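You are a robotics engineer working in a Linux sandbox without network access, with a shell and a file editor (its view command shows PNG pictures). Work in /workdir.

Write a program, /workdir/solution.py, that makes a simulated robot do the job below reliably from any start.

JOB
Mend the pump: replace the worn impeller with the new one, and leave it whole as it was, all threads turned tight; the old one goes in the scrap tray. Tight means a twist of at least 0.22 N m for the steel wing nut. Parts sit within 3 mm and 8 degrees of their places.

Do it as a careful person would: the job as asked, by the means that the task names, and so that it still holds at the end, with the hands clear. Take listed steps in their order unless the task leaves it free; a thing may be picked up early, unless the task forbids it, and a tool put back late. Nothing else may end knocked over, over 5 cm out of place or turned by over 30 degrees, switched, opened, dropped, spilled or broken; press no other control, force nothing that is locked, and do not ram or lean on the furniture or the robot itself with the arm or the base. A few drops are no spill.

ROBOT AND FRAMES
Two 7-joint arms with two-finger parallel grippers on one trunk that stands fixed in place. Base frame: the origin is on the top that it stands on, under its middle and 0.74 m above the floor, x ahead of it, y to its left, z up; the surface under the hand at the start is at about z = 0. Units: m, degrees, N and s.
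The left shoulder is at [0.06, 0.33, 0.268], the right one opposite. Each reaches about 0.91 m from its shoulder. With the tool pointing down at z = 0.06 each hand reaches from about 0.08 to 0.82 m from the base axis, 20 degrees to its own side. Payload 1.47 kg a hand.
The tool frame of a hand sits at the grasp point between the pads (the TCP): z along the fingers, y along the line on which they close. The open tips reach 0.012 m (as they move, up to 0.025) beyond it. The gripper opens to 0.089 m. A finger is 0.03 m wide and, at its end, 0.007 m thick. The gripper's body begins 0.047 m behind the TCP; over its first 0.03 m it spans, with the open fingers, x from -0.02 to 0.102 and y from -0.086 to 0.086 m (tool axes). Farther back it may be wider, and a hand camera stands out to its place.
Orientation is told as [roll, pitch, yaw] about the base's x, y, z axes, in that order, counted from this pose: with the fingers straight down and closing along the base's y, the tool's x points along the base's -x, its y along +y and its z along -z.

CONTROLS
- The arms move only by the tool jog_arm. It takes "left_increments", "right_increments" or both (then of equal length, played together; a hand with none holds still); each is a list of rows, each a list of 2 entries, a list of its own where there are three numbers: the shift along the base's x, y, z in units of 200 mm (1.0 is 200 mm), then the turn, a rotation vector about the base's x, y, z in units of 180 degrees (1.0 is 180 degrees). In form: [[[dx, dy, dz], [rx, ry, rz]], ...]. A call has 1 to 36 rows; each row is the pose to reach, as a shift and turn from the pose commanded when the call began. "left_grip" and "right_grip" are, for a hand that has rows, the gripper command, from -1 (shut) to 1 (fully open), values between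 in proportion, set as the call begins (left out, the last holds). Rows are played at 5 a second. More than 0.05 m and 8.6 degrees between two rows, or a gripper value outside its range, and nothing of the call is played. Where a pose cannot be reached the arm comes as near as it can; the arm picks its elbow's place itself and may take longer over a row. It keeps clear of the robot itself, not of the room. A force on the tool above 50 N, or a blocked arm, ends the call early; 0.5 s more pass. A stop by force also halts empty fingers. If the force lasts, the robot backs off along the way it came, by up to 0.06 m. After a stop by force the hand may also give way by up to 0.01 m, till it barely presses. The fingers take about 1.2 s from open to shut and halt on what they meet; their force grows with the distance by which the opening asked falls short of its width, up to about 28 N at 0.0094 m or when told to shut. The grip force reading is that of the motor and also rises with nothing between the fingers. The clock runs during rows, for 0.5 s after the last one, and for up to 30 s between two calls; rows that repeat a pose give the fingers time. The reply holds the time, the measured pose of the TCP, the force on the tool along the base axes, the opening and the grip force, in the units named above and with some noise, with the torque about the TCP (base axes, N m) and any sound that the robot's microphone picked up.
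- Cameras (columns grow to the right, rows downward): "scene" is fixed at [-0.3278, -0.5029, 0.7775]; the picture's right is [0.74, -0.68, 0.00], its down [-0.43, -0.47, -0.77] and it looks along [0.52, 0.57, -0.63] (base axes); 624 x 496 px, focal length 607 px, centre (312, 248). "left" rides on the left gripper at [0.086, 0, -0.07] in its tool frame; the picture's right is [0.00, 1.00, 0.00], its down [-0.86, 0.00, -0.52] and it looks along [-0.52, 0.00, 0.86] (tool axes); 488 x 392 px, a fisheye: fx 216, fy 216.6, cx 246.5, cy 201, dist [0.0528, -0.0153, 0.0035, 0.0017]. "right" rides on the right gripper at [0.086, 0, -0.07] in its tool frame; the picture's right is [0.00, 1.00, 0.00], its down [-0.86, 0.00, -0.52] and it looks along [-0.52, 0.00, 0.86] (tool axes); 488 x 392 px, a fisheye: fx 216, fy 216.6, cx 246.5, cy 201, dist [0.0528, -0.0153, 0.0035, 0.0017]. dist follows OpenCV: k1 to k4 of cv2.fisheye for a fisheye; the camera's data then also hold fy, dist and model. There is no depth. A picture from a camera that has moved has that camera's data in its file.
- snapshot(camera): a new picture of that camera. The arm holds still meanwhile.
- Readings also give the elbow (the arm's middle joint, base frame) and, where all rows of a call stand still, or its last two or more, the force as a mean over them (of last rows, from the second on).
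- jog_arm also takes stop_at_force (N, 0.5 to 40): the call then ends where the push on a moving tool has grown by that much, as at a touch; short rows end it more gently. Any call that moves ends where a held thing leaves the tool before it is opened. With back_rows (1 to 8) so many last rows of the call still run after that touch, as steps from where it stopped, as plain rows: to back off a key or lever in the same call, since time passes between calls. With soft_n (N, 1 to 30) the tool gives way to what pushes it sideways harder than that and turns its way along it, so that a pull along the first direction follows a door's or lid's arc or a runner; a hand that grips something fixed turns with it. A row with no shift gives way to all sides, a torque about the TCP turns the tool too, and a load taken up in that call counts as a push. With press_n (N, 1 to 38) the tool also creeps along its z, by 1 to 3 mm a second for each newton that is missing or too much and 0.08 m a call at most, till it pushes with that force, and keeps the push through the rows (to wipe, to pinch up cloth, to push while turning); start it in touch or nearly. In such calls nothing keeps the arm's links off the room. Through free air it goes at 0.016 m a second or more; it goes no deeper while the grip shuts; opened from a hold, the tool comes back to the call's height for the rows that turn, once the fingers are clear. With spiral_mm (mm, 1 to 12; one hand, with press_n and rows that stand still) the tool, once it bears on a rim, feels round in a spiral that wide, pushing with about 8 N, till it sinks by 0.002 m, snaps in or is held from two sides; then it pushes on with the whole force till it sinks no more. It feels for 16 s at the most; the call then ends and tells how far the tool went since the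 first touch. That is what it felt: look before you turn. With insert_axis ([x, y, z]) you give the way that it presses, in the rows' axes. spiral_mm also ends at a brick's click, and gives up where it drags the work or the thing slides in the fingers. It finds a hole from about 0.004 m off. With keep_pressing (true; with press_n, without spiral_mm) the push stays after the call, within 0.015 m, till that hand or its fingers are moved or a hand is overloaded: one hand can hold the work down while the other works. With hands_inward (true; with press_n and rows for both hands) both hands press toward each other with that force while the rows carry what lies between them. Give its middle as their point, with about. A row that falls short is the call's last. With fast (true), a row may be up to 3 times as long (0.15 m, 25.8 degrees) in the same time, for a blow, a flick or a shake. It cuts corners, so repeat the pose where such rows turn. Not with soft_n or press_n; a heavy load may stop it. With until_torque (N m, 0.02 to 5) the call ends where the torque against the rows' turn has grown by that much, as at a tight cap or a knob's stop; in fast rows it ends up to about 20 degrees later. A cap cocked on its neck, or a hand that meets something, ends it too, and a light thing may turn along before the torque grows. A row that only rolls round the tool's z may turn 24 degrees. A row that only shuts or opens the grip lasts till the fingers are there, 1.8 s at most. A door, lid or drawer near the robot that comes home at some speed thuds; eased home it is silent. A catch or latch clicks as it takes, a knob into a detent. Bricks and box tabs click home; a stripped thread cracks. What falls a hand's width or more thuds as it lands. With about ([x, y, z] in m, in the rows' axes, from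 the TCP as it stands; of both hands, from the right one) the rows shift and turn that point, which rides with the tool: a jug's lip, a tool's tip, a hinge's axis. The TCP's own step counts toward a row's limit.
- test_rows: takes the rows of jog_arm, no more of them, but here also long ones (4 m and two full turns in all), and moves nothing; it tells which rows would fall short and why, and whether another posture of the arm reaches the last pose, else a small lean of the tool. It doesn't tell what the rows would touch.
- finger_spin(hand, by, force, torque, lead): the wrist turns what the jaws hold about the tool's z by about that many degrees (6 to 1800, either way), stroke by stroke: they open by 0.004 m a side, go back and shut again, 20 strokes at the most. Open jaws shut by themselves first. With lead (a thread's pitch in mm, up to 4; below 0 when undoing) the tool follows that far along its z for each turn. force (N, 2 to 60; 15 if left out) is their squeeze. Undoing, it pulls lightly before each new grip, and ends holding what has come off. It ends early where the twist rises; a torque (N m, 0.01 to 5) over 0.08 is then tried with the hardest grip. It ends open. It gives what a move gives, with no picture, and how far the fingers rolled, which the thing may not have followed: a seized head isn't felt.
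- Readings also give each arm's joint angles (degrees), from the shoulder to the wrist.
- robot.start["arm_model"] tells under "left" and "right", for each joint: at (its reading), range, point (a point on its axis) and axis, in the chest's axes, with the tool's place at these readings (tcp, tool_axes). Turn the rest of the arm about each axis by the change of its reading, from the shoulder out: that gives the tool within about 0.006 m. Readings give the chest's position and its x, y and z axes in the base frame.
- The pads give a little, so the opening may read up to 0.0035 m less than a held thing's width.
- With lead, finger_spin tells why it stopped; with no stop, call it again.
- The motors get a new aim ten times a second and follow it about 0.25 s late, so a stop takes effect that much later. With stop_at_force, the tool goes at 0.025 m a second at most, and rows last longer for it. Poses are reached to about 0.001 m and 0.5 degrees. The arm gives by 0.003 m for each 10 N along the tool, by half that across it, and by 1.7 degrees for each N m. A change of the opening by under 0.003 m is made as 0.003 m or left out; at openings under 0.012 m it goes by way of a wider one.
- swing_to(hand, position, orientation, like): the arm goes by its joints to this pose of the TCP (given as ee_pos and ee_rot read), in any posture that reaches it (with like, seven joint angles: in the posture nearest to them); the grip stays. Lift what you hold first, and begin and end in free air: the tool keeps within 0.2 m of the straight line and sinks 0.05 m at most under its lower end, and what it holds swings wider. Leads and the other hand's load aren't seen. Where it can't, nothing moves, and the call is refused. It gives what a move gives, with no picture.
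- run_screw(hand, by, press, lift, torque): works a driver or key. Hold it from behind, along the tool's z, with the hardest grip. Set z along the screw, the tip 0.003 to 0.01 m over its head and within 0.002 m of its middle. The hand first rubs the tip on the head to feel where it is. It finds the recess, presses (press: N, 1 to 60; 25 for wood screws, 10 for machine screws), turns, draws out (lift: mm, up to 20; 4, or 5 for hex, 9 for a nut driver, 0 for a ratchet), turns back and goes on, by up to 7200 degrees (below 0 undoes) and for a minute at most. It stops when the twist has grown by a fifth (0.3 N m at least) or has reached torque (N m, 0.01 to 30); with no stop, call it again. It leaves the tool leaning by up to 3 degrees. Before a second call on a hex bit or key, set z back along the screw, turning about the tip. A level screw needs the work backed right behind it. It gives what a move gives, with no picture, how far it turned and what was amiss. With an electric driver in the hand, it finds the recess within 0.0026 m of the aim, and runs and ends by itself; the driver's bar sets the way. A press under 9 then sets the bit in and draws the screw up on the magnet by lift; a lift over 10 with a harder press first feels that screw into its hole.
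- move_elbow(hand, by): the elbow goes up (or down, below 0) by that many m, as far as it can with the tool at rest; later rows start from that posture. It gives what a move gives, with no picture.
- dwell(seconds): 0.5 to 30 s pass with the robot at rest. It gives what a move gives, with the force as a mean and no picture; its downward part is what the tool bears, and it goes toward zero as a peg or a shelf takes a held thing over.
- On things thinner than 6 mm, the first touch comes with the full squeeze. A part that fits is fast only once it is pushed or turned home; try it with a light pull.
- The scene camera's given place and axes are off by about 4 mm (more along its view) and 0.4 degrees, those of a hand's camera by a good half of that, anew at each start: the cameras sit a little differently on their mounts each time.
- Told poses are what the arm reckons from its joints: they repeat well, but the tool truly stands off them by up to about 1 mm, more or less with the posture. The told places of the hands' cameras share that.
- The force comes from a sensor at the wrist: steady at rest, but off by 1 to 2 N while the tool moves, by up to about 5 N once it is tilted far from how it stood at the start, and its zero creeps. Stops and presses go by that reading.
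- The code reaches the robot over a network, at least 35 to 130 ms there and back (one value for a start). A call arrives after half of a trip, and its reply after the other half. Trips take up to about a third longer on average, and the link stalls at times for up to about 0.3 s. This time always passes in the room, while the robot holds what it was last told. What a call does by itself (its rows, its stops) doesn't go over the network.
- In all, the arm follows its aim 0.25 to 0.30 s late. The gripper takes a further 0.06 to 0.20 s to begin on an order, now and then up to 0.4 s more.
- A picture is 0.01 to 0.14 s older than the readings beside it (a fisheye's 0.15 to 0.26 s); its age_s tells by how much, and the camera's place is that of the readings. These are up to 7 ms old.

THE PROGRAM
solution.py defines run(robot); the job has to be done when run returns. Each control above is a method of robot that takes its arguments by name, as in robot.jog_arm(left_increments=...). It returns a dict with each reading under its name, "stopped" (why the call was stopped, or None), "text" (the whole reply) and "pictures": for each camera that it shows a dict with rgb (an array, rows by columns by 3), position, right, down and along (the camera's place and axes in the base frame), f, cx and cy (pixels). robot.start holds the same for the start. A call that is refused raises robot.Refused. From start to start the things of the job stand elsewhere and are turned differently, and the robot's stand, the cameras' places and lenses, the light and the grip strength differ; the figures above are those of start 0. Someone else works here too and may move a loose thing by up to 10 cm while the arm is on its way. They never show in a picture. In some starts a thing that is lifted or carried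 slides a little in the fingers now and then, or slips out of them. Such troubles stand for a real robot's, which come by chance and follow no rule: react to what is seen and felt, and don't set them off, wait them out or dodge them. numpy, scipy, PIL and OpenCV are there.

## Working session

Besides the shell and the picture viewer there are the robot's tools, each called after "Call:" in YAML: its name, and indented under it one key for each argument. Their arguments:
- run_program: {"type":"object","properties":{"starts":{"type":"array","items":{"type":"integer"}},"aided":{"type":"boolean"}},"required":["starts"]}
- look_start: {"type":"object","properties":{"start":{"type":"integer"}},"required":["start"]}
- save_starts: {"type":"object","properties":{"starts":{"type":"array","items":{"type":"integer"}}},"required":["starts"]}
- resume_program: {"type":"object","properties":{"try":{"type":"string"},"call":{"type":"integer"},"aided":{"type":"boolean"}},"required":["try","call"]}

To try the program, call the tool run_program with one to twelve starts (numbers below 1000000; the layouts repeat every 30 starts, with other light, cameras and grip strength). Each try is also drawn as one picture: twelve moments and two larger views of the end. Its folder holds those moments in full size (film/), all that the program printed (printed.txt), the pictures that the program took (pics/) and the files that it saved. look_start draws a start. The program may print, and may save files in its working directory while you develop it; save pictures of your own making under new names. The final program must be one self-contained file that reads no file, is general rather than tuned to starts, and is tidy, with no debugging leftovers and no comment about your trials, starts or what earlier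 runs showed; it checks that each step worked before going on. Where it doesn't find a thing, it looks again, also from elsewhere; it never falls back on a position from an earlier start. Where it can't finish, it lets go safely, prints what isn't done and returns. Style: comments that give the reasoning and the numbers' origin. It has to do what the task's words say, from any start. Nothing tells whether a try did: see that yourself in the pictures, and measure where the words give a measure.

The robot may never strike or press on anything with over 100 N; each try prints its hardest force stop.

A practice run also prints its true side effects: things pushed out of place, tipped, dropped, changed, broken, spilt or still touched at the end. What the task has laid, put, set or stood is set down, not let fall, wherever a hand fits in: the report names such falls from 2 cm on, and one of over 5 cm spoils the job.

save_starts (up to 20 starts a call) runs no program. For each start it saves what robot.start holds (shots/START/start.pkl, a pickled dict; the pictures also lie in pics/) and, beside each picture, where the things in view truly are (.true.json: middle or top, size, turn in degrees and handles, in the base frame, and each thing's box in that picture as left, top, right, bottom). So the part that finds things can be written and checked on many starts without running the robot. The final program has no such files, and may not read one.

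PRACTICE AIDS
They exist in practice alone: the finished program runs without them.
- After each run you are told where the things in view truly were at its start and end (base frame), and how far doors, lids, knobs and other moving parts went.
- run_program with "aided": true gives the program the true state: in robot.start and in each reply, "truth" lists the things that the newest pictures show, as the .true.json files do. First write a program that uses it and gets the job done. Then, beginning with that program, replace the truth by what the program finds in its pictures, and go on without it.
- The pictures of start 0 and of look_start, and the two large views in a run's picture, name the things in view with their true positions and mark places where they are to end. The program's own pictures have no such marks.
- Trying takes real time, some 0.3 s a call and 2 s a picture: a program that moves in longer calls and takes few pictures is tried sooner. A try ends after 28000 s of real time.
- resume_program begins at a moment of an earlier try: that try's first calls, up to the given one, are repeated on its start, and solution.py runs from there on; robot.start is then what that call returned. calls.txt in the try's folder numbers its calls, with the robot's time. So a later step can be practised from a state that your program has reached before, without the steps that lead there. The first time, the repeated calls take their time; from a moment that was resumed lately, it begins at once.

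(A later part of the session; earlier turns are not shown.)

View /workdir/runs/046_start68/film.png

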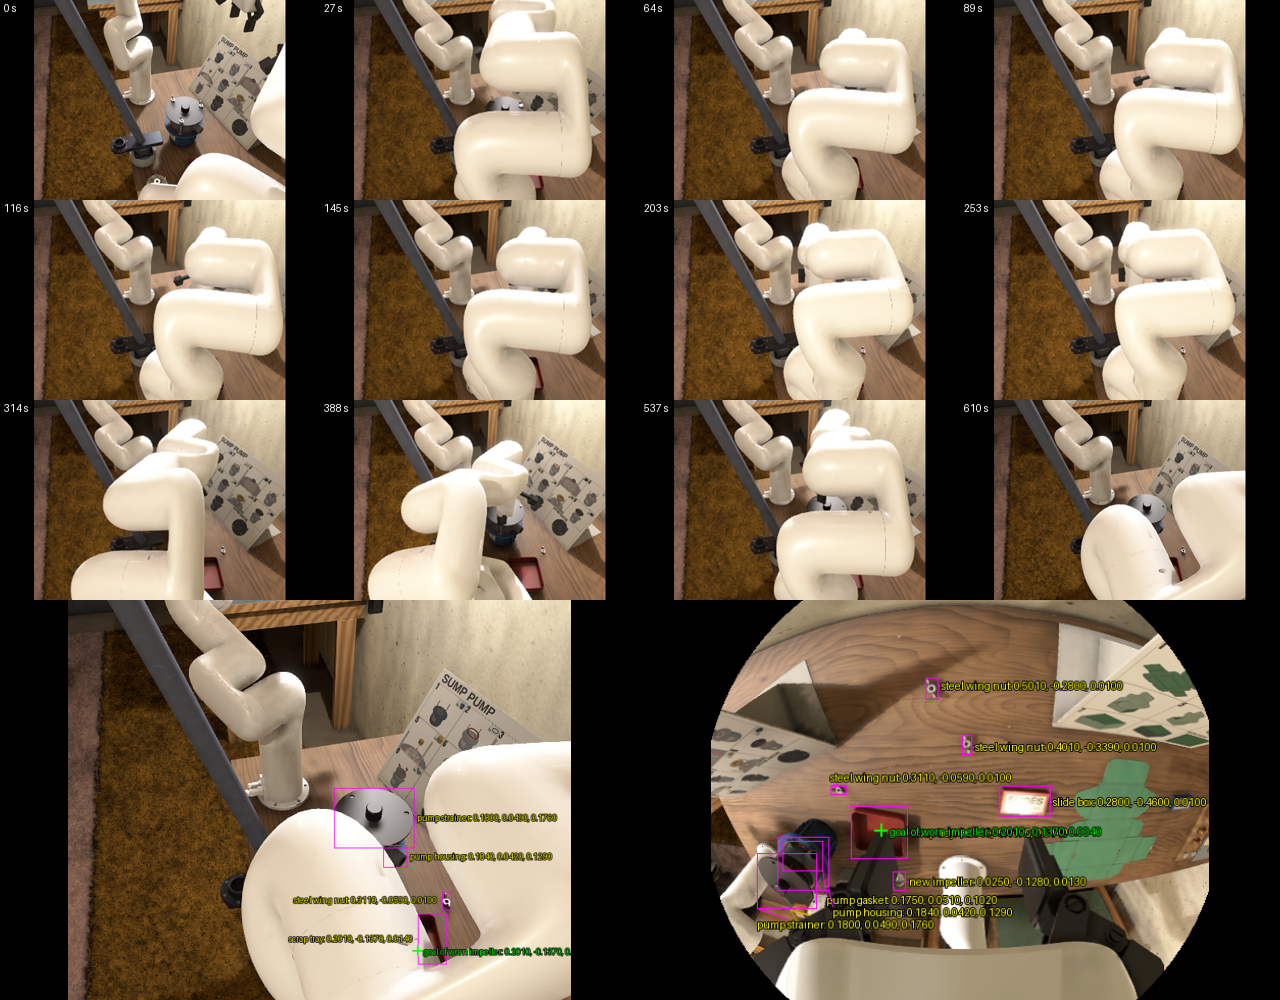

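View /workdir/runs/046_start66/film.png

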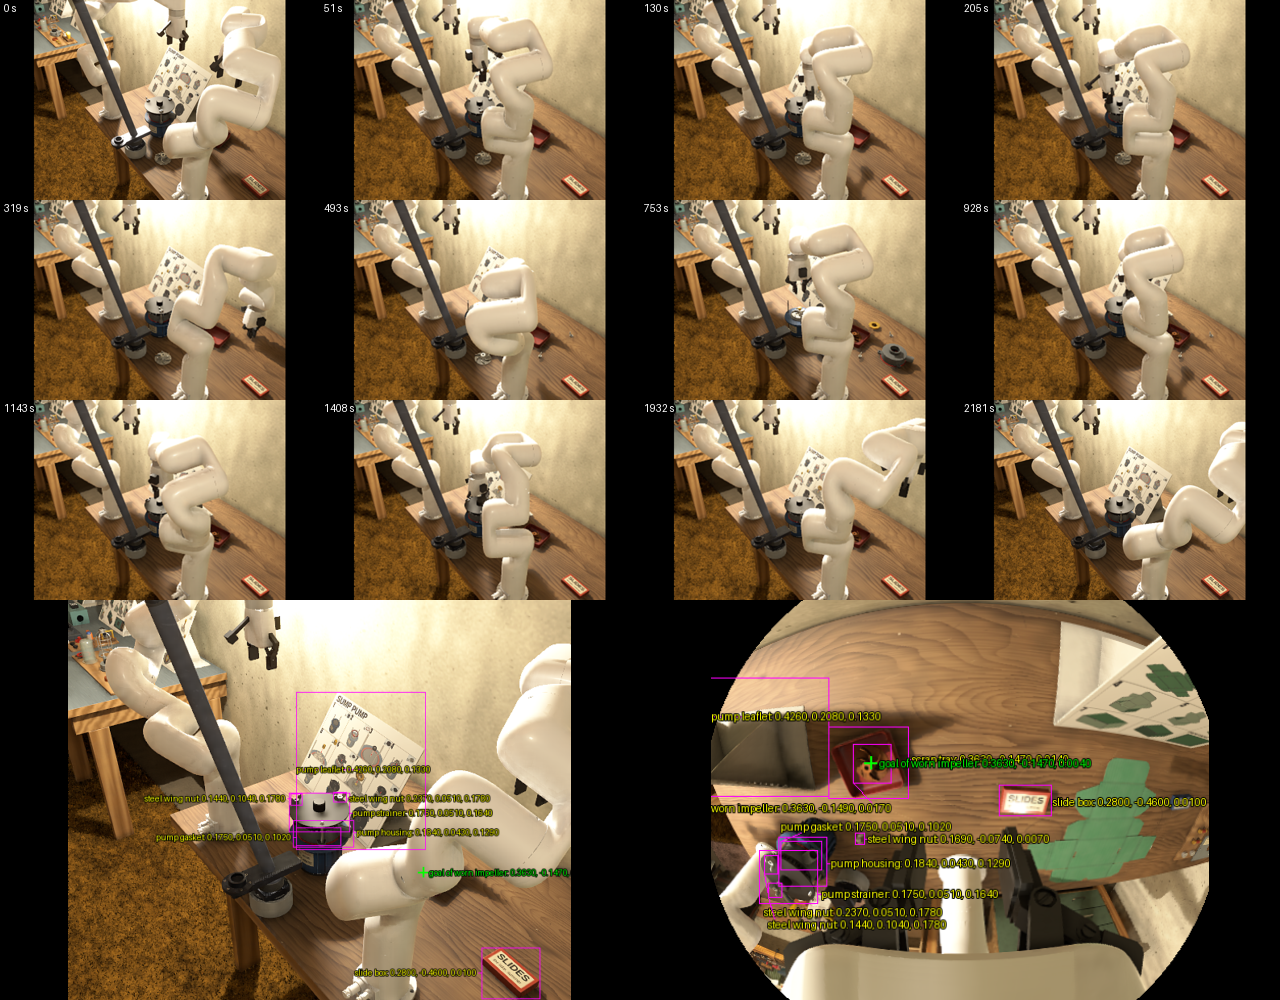

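```bash
cd /workdir && wc -l src/*.py && cat src/a_head.py src/b_shape.py
```

```text
   91 src/a_head.py
  135 src/b_shape.py
  235 src/c_view.py
  160 src/d_arm.py
  764 src/e_job.py
    2 src/f_run.py
 1387 total
"""Mend the pump: take it apart, scrap the worn impeller and build it up again round the new one.

The order is that of the pump's leaflet. From the top down there are three wing nuts, the strainer,
the wear ring, the housing (its gasket clings under it as a rule), the snap cap and the impeller.
The right hand does all the work. It finds each part with its own camera just before it takes it,
and looks at it again once it has let go.

Lengths are in m, angles in degrees and forces in N; places are in the base frame. The parts' sizes
and colours are measured from close-up pictures of them.
"""
from contextlib import suppress
from dataclasses import dataclass, replace
from functools import partial
from itertools import chain
from typing import Callable

import cv2
import numpy as np
from scipy import ndimage
from scipy.optimize import least_squares
from scipy.spatial.transform import Rotation

UP = np.array([0.0, 0.0, 1.0])
STILL = (np.zeros(3), np.zeros(3))

# The robot, from its description.
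SHOULDER = np.array([0.06, -0.33, 0.268])
REACH = 0.725  # from the shoulder to the wrist, with the elbow still a little bent
WRIST = 0.308  # behind the TCP
CAMERA_OFFSET = 0.086
FULL_OPENING = 0.089
FINGER_TIP = 0.025  # how far half-shut fingers reach beyond the TCP
MOST_TWIST = 150  # of the last wrist joint, whose range is 175 either way

# The pump and the room.
STUD_CIRCLE = 0.062
STUD_TOP = 0.175
STRAINER_TOP = 0.167
PLATE = 0.028  # the top of the strainer's plate, over its foot
SPIGOT_TOP = 0.106
GASKET_THICKNESS = 0.003
PITCH = 0.001
THREAD_TURNS = 6  # from a nut's seat to the end of its stud's thread
TRAY_FLOOR = 0.004
OVER_PUMP = 0.205  # 0.018 over the wings of the nuts
OVER_ALL = 0.285  # 0.02 over the standing leaflets, the tallest things on the table
WALL = 0.62  # x; the wall behind the table is too near the wood's colour to be told by it
OFF_WALL = np.array([WALL - 0.11, np.inf, np.inf])  # up to here the hand can turn all round

TIGHT = 0.4  # N m: the 0.22 asked for, with room for the wrist sensor's error and for settling
LYING_BACK = -64  # a lean that leaves a toppled nut 26 off upright; up to 42 it falls on its foot
TRIES = 6  # for each step

# Hand places and yaws from which the camera sees all of the table that the right arm can work on,
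# and each bit of it from two sides.
LOOKOUTS = [(np.array([0.42, -0.33, 0.33]), -180), (np.array([0.45, -0.30, 0.33]), -100),
            (np.array([0.20, -0.12, 0.33]), -125), (np.array([0.25, 0.20, 0.33]), -110)]


class Trouble(Exception):
    """A step did not work, and may be tried again."""


def unit(degrees):
    angle = np.radians(degrees)
    return np.stack([np.cos(angle), np.sin(angle)], -1)


def wrap(degrees, period=360):
    return (degrees + period / 2) % period - period / 2


def length(vectors):
    return np.linalg.norm(vectors, axis=-1)


def bearing(vectors):
    return np.degrees(np.arctan2(vectors[..., 1], vectors[..., 0]))


def point(xy, z):
    """Points from places on the table's plan and their heights."""
    xy = np.asarray(xy, float)
    return np.concatenate([xy, np.broadcast_to(z, xy.shape[:-1])[..., None]], -1)


def square(centre, span, step):
    offsets = np.arange(-span, span, step)
    return centre + np.stack(np.meshgrid(offsets, offsets, indexing='ij'), -1)


# ---------------------------------------------------------------------------------------- shapes
# A shape is a table of edge points: in each row a place (3 numbers) and the edge's direction (3).
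# Its origin is the middle of the part's foot. A pose is (x, y, height of the foot, yaw).

def circle(z, radius, centre=(0.0, 0.0)):
    """A level circle. Small ones get more than their share of rows, or they would not count."""
    angles = np.linspace(0, 360, int(10 + 1200 * radius), endpoint=False)
    return np.c_[point(centre + radius * unit(angles), z), point(unit(angles + 90), 0)]


def strip(corners, half_width, spacing=0.0025):
    """The two long edges of a strip that runs through these corners."""
    rows = []
    for start, end in zip(np.array(corners)[:-1], np.array(corners)[1:]):
        along = (end - start) / length(end - start)
        aside = np.cross(UP, along) / length(along[:2])
        for place in np.linspace(start, end, 2 * round(length(end - start) / spacing) + 1)[1::2]:
            rows += [np.r_[place + side * half_width * aside, along] for side in (-1, 1)]
    return np.array(rows)


def outline(half, z):
    """The edge of a flat shape that is alike on both sides of the x axis, from one side's corners."""
    corners = point(np.r_[half, np.multiply(half, (1, -1))[::-1], half[:1]], z)
    return strip(corners, 0, 0.002)[::2]


def pipe(yaw, start, end, z, radius):
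    """The sides of a level pipe that points away from the axis, and the top half of its mouth."""
    cos, sin = unit(np.arange(0, 181, 15)).T
    mouth = np.c_[end + 0 * cos, radius * cos, z + radius * sin, 0 * cos, -sin, cos]
    return placed(np.r_[strip([(start, 0, z), (end, 0, z)], radius), mouth], (0, 0, 0, yaw))[0]


def stud(centre, sight):
    """The outline of a 6 mm stud's upper part, for an eye that looks along sight."""
    aside = 0.003 * np.array([-sight[1], sight[0]]) / length(sight)
    sides = [np.r_[centre + side * aside, z, UP]
             for side in (-1, 1) for z in np.arange(0.14, STUD_TOP - 0.001, 0.002)]
    return np.r_[sides, circle(STUD_TOP - 0.001, 0.003, centre)]


def placed(edges, poses):
    """The edges at each of the poses."""
    poses = np.atleast_2d(poses)
    turn = np.exp(1j * np.radians(poses[:, 3:]))
    place, along = turn * (edges[:, 0] + 1j * edges[:, 1]), turn * (edges[:, 3] + 1j * edges[:, 4])
    return np.stack(np.broadcast_arrays(
        place.real + poses[:, :1], place.imag + poses[:, 1:2], edges[:, 2] + poses[:, 2:3],
        along.real, along.imag, edges[:, 5]), -1)


def around(count, *edges):
    """So many copies of the edges, evenly round the axis."""
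    poses = [(0, 0, 0, 360 * k / count) for k in range(count)]
    return placed(np.vstack(edges), poses).reshape(-1, 6)


def lattice(pose, steps, counts):
    """The poses up to so many steps to either side of this one."""
    axes = [value + step * np.arange(-count, count + 1)
            for value, step, count in zip(pose, steps, counts)]
    return np.stack(np.meshgrid(*axes), -1).reshape(-1, 4)


@dataclass
class Shape:
    radius: float  # of the whole part
    face: tuple  # height and radius of a circle on which its colour shows from above
    rims: np.ndarray  # edges round the axis, which tell the place
    marks: np.ndarray = None  # edges that tell the yaw
    period: float = 0  # the turn after which it looks the same; 0 if it is round


STUD = (STUD_CIRCLE, 0.0)
OUTLET = pipe(-60, 0.058, 0.086, 0.02, 0.0112)
NUT = Shape(0.018, (0.012, 0.0056), np.r_[circle(0.012, 0.0075), circle(0.012, 0.0037)],
            around(2, strip([(0.008, 0, 0.013), (0.0165, 0, 0.0195)], 0.0018, 0.002)), 180)
WING_TIP = strip([(0.0115, 0, 0.0157), (0.0165, 0, 0.0195)], 0.0018, 0.001)
# A nut on its side, seen from above, with its foot along +x: the foot's face, the sides, the wings.
TOPPLED_NUT = outline([(0.01, 0.0075), (0.008, 0.0075), (-0.001, 0.017), (-0.008, 0.017), (-0.01, 0.015),
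                       (-0.01, 0.0105), (-0.002, 0.0075)], 0.008)
STRAINER = Shape(0.073, (PLATE, 0.04), np.r_[circle(PLATE, 0.073), circle(0.05, 0.015)],
                 around(3, circle(PLATE, 0.004, STUD)), 120)
RING = Shape(0.029, (0.014, 0.022), np.r_[circle(0.014, 0.0285), circle(0.014, 0.015)])
HOUSING = Shape(0.088, (0.04, 0.04),
                np.r_[circle(0.055, 0.025), circle(0.055, 0.02), circle(0.039, 0.053)],
                np.r_[around(3, circle(0.011, 0.004, STUD), circle(0.011, 0.009, STUD)), OUTLET], 360)
CAP = Shape(0.009, (0.012, 0.005), circle(0.012, 0.009))
IMPELLER = Shape(0.038, (0.008, 0.025),
                 np.r_[circle(0.026, 0.011), circle(0.026, 0.0042), circle(0.002, 0.038)],
                 around(6, strip([(0.0175, -0.014, 0.0135), (0.0268, -0.0133, 0.0135),
                                  (0.0363, -0.0073, 0.0135)], 0.0013, 0.004)), 60)
GASKET = Shape(0.056, (0.003, 0.0515), np.r_[circle(0.003, 0.056), circle(0.003, 0.047)])
MOTOR = Shape(0.074, (SPIGOT_TOP, 0.03), np.r_[circle(0.1, 0.074), circle(SPIGOT_TOP, 0.046)])


@dataclass(eq=False)
class Part:
    """A part of the pump: its measures, and where it was last seen, held or put."""
    name: str
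    shape: Shape
    colour: Callable
    seat: float  # the height of its foot on the pump
    clear: float = 0.0  # the height of the top of what it slides on
    hold: float = 0.0  # the TCP over its foot: the fingertips stay just off what lies under them
    width: float = 0.0  # of what the fingers close on
    opening: float = FULL_OPENING  # leaves some 8 mm a side
    stud: int = None  # for a nut, which stud it belongs on
    aside: float = 0.0  # the TCP from its axis, along the line on which the fingers close
    flat: bool = False  # so low that the fingers ride up over it unless their tips are on the table
    fitted: bool = True  # on the pump, and not loose
    turns: float = 0.0  # for a nut, how far it is undone
    xy: np.ndarray = None
    foot: float = 0.0
    yaw: float = 0.0
    home_yaw: float = None  # how it sat at first, from the first stud's bearing
    spot: np.ndarray = None  # where it is to be laid down, with the hand at this yaw and lean
    hand_yaw: float = None
    lean: float = 0.0

    @property
    def is_nut(self):
        return self.stud is not None

    @property
    def held_at(self):
        """A leaning finger dips by 0.003 at one corner, so it takes hold that much higher."""
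        return self.hold + 0.003 * bool(self.lean)

    def grip(self, foot, yaw):
        """Where a hand at this yaw holds the part when its foot is there."""
        return foot + point(self.aside * unit(yaw + 90), self.held_at)
```

```bash
cd /workdir && cat src/c_view.py
```

```text
# ---------------------------------------------------------------------------------------- seeing

CELL = 0.005
GRID = square(np.array([0.3, -0.1]), 0.52, CELL)[32:-28]  # the table from the trunk to the wall
FOUND = 0.8  # an edge score: a part in its right place gives over 1, chance edges under 0.7


class View:
    """One picture of the hand's fisheye camera; mount corrects its told place and axes."""

    def __init__(self, picture, mount):
        self.picture = picture
        self.aim(mount)
        self.rgb = cv2.GaussianBlur(picture['rgb'].astype(np.float32), (0, 0), 0.7)
        # Each pixel's slope as a complex number, squared so that light-to-dark and dark-to-light
        # are alike, and scaled by the slopes nearby so that the lighting drops out. The 12 is about
        # what grain and wood grain give, and keeps them from counting as edges.
        dx, dy = (cv2.Scharr(self.rgb, -1, *order) / 32 for order in ((1, 0), (0, 1)))
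        level = cv2.GaussianBlur((dx * dx + dy * dy).sum(2), (0, 0), 2.5) + 12
        self.slopes = ((dx + 1j * dy) ** 2).sum(2) / level
        brown = self.brownness(point(GRID, 0))
        self.wood = np.median(brown[brown > 0.27])

    def aim(self, mount):
        told = np.array([self.picture[key] for key in ('right', 'down', 'along')], float)
        self.eye = np.array(self.picture['position']) + mount[:3] @ told
        self.axes = Rotation.from_rotvec(mount[3:]).as_matrix() @ told

    def pixels(self, points):
        """Column + 1j * row of each point; the lens ends at 1.1 rad from its axis."""
        lens, seen = self.picture, (points - self.eye) @ self.axes.T
        aside = np.hypot(seen[..., 0], seen[..., 1]) + 1e-12
        angle = np.arctan2(aside, seen[..., 2])
        bent = np.where(angle < 1.1, angle * np.polyval([*lens['dist'][::-1], 1], angle ** 2), 9)
        return (lens['cx'] + lens['f'] * bent / aside * seen[..., 0]
                + 1j * (lens['cy'] + lens['fy'] * bent / aside * seen[..., 1]))

    def step_at(self, place):
        """A search step that cannot jump over an edge there: most of a pixel."""
        return 0.8 * length(place - self.eye) / self.picture['f']

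    @staticmethod
    def read(image, pixels):
        return cv2.remap(image, pixels.real.astype(np.float32), pixels.imag.astype(np.float32),
                         cv2.INTER_CUBIC)

    # Colours are told by red = log(R / G) and yellow = log(G / B), which shade does not change.
    # Wood has about (0.3, 0.4), steel and plastic (0.1, 0.1), brass and the cap (0.3, over 0.8),
    # rust (0.5, 0.6) and the tray (0.9, 0.2). The limits lie midway between these.

    def tints(self, points):
        """Red and yellow at a table of points; NaN where it is too dark or out of sight."""
        rgb = self.read(self.rgb, self.pixels(points))
        level = np.log(np.where(rgb[..., 1:2] > 8, np.maximum(rgb, 0) + 4, np.nan))
        return level[..., 0] - level[..., 1], level[..., 1] - level[..., 2]

    def brownness(self, points):
        """NaN for colours that are no shade of brown or grey."""
        red, yellow = self.tints(points)
        return np.where((red < 0.7) & (yellow < red + 0.3), (red + yellow) / 2, np.nan)

    def paleness(self, points):
        """Reckoned from the wood in the same picture, so that a colour cast drops out."""
        return np.nan_to_num(self.wood - self.brownness(points), nan=1.0)

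    def is_grey(self, points):
        return abs(self.paleness(points) - 0.3) < 0.2

    def is_rusty(self, points):
        red, yellow = self.tints(points)
        return ((red + yellow) / 2 > self.wood + 0.06) & (abs(yellow - red - 0.05) < 0.3)

    def is_yellow(self, points):
        red, yellow = self.tints(points)
        return (yellow > red + 0.35) & (red > -0.1)

    def is_red(self, points):
        red, yellow = self.tints(points)
        return (red > 0.6) & (yellow < red - 0.3)

    def is_reddish(self, points):
        """Redder than most of these points: enough for a line that is blurred with its ground."""
        red, yellow = self.tints(points)
        return (red - yellow > np.nanmedian(red - yellow) + 0.25) & (red > 0.3)

    def shows_colour(self, part, feet):
        """Whether most of the part's lit face has its colour, for a table of places of its foot."""
        z, radius = part.shape.face
        face = [feet + offset for offset in point(radius * unit(np.arange(0, 360, 45)), z)]
        lit = sum(np.isfinite(self.tints(points)[0]) for points in face)
        return sum(part.colour(self, points) for points in face) > np.maximum(lit / 2, 2)

    def shows_gasket(self, xy):
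        """Whether it is on the motor at xy. Under the housing, 3 mm of its near side still show."""
        ways = unit(bearing(self.eye[:2] - xy) + np.arange(-60, 61, 3))
        band = xy + np.arange(0.047, 0.06, 0.001)[:, None, None] * ways
        return self.is_red(point(band, 0.1 + GASKET_THICKNESS)).any(0).mean() > 0.3

    def is_upright(self, nut):
        """For a nut in this pose: on its head it looks alike, but hides its far wing."""
        away = bearing(nut[:2] - self.eye[:2])
        poses = lattice((*nut[:3], away + wrap(nut[3] - away, 180)), (0, 0, 0, 2), (0, 0, 0, 3))
        return self.match(WING_TIP, poses).max() > 0.75 * FOUND

    def confirms(self, part, pose, score):
        return score > FOUND and self.shows_colour(part, pose[None, None, :3]).all()

    def match(self, edges, poses):
        """For each pose, how well the picture's edges lie on these and run the same way."""
        scores, poses = [], np.atleast_2d(poses)
        for some in np.array_split(poses, len(poses) // 2000 + 1):
            rows = placed(edges, some)
            pixels = self.pixels(rows[..., :3])
            way = self.pixels(rows[..., :3] + 0.0005 * rows[..., 3:]) - pixels + 1e-9
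            seen = self.read(self.slopes.real, pixels) + 1j * self.read(self.slopes.imag, pixels)
            scores.append(-(seen * way.conj() / way).real.mean(1))
        return np.concatenate(scores)

    def best(self, edges, poses):
        return poses[self.match(edges, poses).argmax()]

    def polish(self, edges, pose, steps):
        for share in (0.5, 0.2, 0.08):
            pose = self.best(edges, lattice(pose, share * steps, 2 * (steps > 0)))
        return pose, self.match(edges, pose)[0]

    def centre(self, shape, guess, span, depth=0.0):
        """The pose within span (and depth in height) of guess where the rims fit, and its score."""
        step = self.step_at(guess[:3])
        steps = step * np.array([1, 1, 2 * bool(depth), 0])
        counts = np.round(np.array([span, span, depth / 2, 0]) / step)
        return self.polish(shape.rims, self.best(shape.rims, lattice(guess, steps, counts)), steps)

    def fit(self, shape, guess, span):
        """The same with the yaw, where the shape has one."""
        pose, score = self.centre(shape, guess, span)
        if not shape.period:
            return pose, score
        step = self.step_at(guess[:3])
        steps = np.array([step, step, 0, np.degrees(step / shape.radius)])
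        turns = lattice(pose, steps, (0, 0, 0, int(shape.period / 2 / steps[3]) + 1))
        return self.polish(np.r_[shape.rims, shape.marks], self.best(shape.marks, turns), steps)

    def sightings(self, part, floor_at):
        """Poses in this view that look like the part, best first; floor_at is NaN where it can't lie."""
        below = self.eye[:2]
        places = square(below, 0.28, self.step_at(point(below, 0)))
        feet = point(places, floor_at(places))
        feet = feet[self.shows_colour(part, np.nan_to_num(feet)) & np.isfinite(feet[..., 2])]
        found = []
        if len(feet):
            poses = np.c_[feet, np.zeros(len(feet))]
            poses = poses[np.argsort(-self.match(part.shape.rims, poses))]
            while len(poses) and len(found) < 6:
                found.append(self.fit(part.shape, poses[0], 0.002))
                poses = poses[length(poses[:, :2] - poses[0, :2]) > part.shape.radius]
        return sorted(found, key=lambda pair: -pair[1])

    def toppled_nuts(self):
        """Poses of nuts on their sides. They show no round rim, but a grey patch of 2 to 12 sq cm."""
        places = square(self.eye[:2], 0.25, 0.002)
        labels, _ = ndimage.label(self.is_grey(point(places, 0.008)))
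        areas = np.bincount(labels.ravel()) * 0.002 ** 2
        steps = np.array([0.001, 0.001, 0, 6])
        for label in np.flatnonzero((areas > 2e-4) & (areas < 12e-4)):
            poses = lattice((*places[labels == label].mean(0), 0, 0), steps, (5, 5, 0, 30))
            pose, score = self.polish(TOPPLED_NUT, self.best(TOPPLED_NUT, poses), steps)
            if score > 1.2 * FOUND:
                yield pose

    def tray(self):
        """The middle of the red tray (0.125 by 0.115) if all of it shows, else None."""
        labels, count = ndimage.label(self.is_red(point(GRID, 0.02)))
        for label in range(1, count + 1):
            cells = GRID[labels == label].astype(np.float32)
            middle, sides, _ = cv2.minAreaRect(cells)
            if 0.103 < min(sides) and max(sides) < 0.14 and len(cells) * CELL ** 2 > 0.006:
                return np.array(middle)
        return None


def gap(mask):
    """Each cell's distance from the mask."""
    return ndimage.distance_transform_edt(~mask) * CELL


def sample(field, xy):
    cells = (xy.reshape(-1, 2) - GRID[0, 0]) / CELL
    return ndimage.map_coordinates(field, cells.T, order=1, mode='nearest').reshape(xy.shape[:-1])


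class Table:
    """A plan of the table: each cell's distance from anything on it, and from tall things."""

    def __init__(self, views, pump, low_things):
        # Things hide other cells in each view, so a cell is bare if two views show wood there, or
        # three nearly so (a sheen makes wood paler). Specks under 0.024 wide are noise.
        pale = np.sort([view.paleness(point(GRID, 0)) for view in views], 0)
        wood = (pale[1] < 0.08) | (pale[2] < 0.18)
        taken = gap(gap(ndimage.median_filter(~wood, 3)) > 0.012) > 0.012
        wall, self.pump = GRID[..., 0] > WALL, pump
        # A cream label passes for wood too, so whatever a red border encloses is filled in. Such
        # a thin line shows only from nearby.
        red = np.any([view.is_reddish(point(GRID, 0.015)) & (length(GRID - view.eye[:2]) < 0.42)
                      for view in views], 0)
        self.bare = gap(taken | wall | (gap(gap(red) > 0.035) > 0.035))
        # Whatever else is over 0.08 wide is taken to be tall. The arm avoids the robot by itself.
        taken &= (GRID[..., 0] > 0.13) & (length(GRID - pump) > 0.11)
        for xy, radius in low_things:
            self.mark(xy, 0.7 * radius)
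            taken &= length(GRID - xy) > radius
        self.tall = gap(wall | taken & (gap(gap(~taken) > 0.04) < 0.065))

    def mark(self, xy, radius):
        """Note that something has come to lie here."""
        self.bare = np.minimum(self.bare, length(GRID - xy) - radius)

    def hand_room(self, xy, yaw, lean):
        """The least gap from tall things and the pump to the hand's wrist, camera and body."""
        ahead, aside, tilt = unit(yaw), unit(yaw + 90), np.sin(np.radians(lean))
        discs = [(xy - 0.15 * tilt * ahead, 0.055), (xy - (CAMERA_OFFSET + 0.16 * tilt) * ahead, 0.025)]
        discs += [(xy - 0.07 * tilt * ahead + side * aside, 0.03) for side in (-0.055, 0, 0.055)]
        return np.min([np.minimum(sample(self.tall, centre), length(centre - self.pump) - 0.085) - radius
                       for centre, radius in discs], 0)

    def hides(self, xy, eye):
        """Whether a tall thing is in the line of sight, of which two thirds run lower than its top."""
        return sample(self.tall, np.linspace(xy, (xy + 2 * eye[:2]) / 3, 20)).min() <= 0

    def cruise(self, start, end):
        """The height to keep on this way; the hand is 0.105 wide of its TCP at most."""
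        room = sample(self.tall, np.linspace(start, end, 30)).min()
        return OVER_PUMP if room > 0.115 else OVER_ALL
```

```bash
cd /workdir && cat src/d_arm.py src/f_run.py
```

```text
# ---------------------------------------------------------------------------------------- moving

def attitude(yaw, lean):
    """The hand's turn from straight down; a lean takes the wrist toward the camera's side."""
    return Rotation.from_euler('yz', [-lean, yaw], degrees=True)


def easy_yaw(xy):
    """The yaw at which the last wrist joint is in the middle of its range."""
    return bearing(xy[..., :2] - SHOULDER[:2]) - 180


def backed_off(target, yaw, lean, rise):
    """So much higher than target, back along the fingers, and drawn in as far as the reach asks."""
    back = attitude(yaw, lean).apply(UP)
    place = target + rise * (back / back[2] if lean > 0 else UP)
    wrist = place + WRIST * back - SHOULDER
    excess = 1 - np.sqrt(REACH ** 2 - wrist[2] ** 2) / length(wrist[:2])
    return place - point(max(excess, 0) * wrist[:2], 0)


def increments(rows):
    """Rows of shift and turn in the units of jog_arm."""
    return [[(shift / 0.2).tolist(), (turn / 180).tolist()] for shift, turn in rows]


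class Arm:
    """The right arm. Moves are reckoned from the measured pose, so errors do not add up."""

    def __init__(self, robot):
        self.robot = robot
        self.reply = robot.start
        self.opening = FULL_OPENING
        self.load = None
        self.snapped = False
        self.idle_twist = 0.0  # the wrist's reading just before the fingers last shut
        self.blocked = []  # places, yaws and leans at which the hand has been held up

    @property
    def pos(self):
        return np.array(self.reply['right_ee_pos'])

    @property
    def yaw(self):
        """Not wrapped: the wrist joint tells which turn the hand is in."""
        rough = easy_yaw(self.pos) - self.reply['right_joint angles'][6]
        return rough + wrap(self.reply['right_ee_rot'][2] - rough)

    @property
    def lean(self):
        """Leans come in steps of 4 degrees, which keeps the reading's noise out."""
        return -4.0 * round(self.reply['right_ee_rot'][1] / 4)

    @property
    def width(self):
        return self.reply['right_grip_width']

    @property
    def push(self):
        return self.reply['right_wrist_force'][2]

    @property
    def twist(self):
        """How hard the held part resists a clockwise turn."""
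        return self.reply['right_wrist_torque'][2] - self.idle_twist

    def row_to(self, target, yaw, lean):
        now = Rotation.from_euler('xyz', self.reply['right_ee_rot'], degrees=True)
        return target - self.pos, (attitude(yaw, lean) * now.inv()).as_rotvec(degrees=True)

    def jog(self, rows, **options):
        """Play the rows and see that the load is still held; true if the call was stopped."""
        self.reply = self.robot.jog_arm(right_increments=increments(rows), **options)
        self.snapped |= 'snap' in self.reply['text']
        part = self.load
        if part and not part.fitted:
            part.xy = self.pos[:2] - part.aside * unit(self.yaw + 90)
        if part and ('left the tool' in self.reply['text'] or self.width < part.width - 0.005):
            self.load = None
            raise Trouble(f'the {part.name} slipped out of the fingers')
        return bool(self.reply['stopped'])

    def reaches(self, way, yaw, leans):
        """The first row goes half the way, so that a turn of over 180 is tried the right way round."""
        leans = np.broadcast_to(leans, len(way))
        rows = [self.row_to((self.pos + way[0]) / 2, (self.yaw + yaw) / 2, leans[0])]
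        rows += [self.row_to(place, yaw, lean) for place, lean in zip(way, leans)]
        return 'every row is in reach' in self.robot.test_rows(right_increments=increments(rows))['text']

    def held_up(self, goal):
        self.blocked.append((self.pos[:2], self.yaw, self.lean))
        return Trouble(f'the hand did not get to {goal}')

    def move(self, target, yaw=None, lean=None, **options):
        """Go straight, in rows under the limits of 0.05 m and 8.6 degrees and calls under 180."""
        start = np.r_[self.pos, self.yaw, self.lean]
        end = np.r_[target, start[3] if yaw is None else yaw, self.lean if lean is None else lean]
        steps = int(max(length((end - start)[:3]) / 0.04, length((end - start)[3:]) / 7.5)) + 1
        for leg in np.array_split(np.linspace(start, end, steps + 1)[1:], (steps + 19) // 20):
            stopped = self.jog([self.row_to(pose[:3], *pose[3:]) for pose in leg], **options)
            if stopped or length(self.pos - leg[-1, :3]) > 0.012:
                raise self.held_up(np.round(leg[-1, :3], 3))

    def raise_elbow(self):
        """After work near the trunk the elbow stays out sideways, low enough to sweep the table."""
        aside = (self.reply['right_elbow'] - SHOULDER)[:2] @ unit(easy_yaw(self.pos) + 90)
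        if abs(aside) > 0.12 and length((self.pos - SHOULDER)[:2]) > 0.2:
            self.reply = self.robot.move_elbow(hand='right', by=0.3)

    def back_off(self, rise):
        self.move(backed_off(self.pos, self.yaw, self.lean, rise))

    def settle(self, target, yaw=None, within=0.0004):
        """Take out the millimetre that a move leaves; in part steps, as the joints stick a little."""
        for _ in range(3):
            shift, turn = self.row_to(target, self.yaw if yaw is None else yaw, self.lean)
            if length(shift[:2]) < within and abs(shift[2]) < 2 * within and length(turn) < 0.4:
                return
            self.jog([(0.7 * shift, 0.7 * turn)])

    def feel(self, shift, force, step):
        """Move till the push has grown by force; true at a touch."""
        steps = min(int(length(shift) / step) + 1, 36)
        rows = [(shift * (i + 1) / steps, np.zeros(3)) for i in range(steps)]
        return self.jog(rows, stop_at_force=force)

    def feel_to(self, z, force, step):
        return self.feel(UP * (z - self.pos[2]), force, step)

    def nudge(self, rise):
        """The second row stands still, so the force is read as a mean."""
        self.jog([(UP * rise, np.zeros(3))] * 2)

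    def spiral(self):
        self.jog([STILL] * 2, press_n=8, spiral_mm=3, insert_axis=[0, 0, -1])

    def roll(self, degrees, rise=0.0, step=23.0, **options):
        """Turn about the vertical; rows that only roll may be 24 degrees long, others 8.6."""
        steps = min(int(abs(degrees) / (min(step, 8) if self.lean else step)) + 1, 36)
        shares = np.arange(1, steps + 1) / steps
        return self.jog([(UP * rise * share, UP * degrees * share) for share in shares], **options)

    def open(self, opening):
        self.load, self.opening = None, opening
        if abs(self.width - opening) > 0.003:
            self.jog([STILL], right_grip=2 * opening / FULL_OPENING - 1)

    def grip(self, part):
        self.idle_twist = self.reply['right_wrist_torque'][2]
        self.jog([STILL], right_grip=-1)
        if abs(self.width - part.width) > 0.003:
            raise Trouble(f'the fingers shut to {self.width} m, not on the {part.name}')
        self.load = part

    def picture(self):
        """A picture is up to 0.26 s older than its pose, so the arm rests first."""
        self.reply = self.robot.dwell(seconds=0.5)
        return self.robot.snapshot(camera='right')['pictures']['right']


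def run(robot):
    Job(robot).mend()
```

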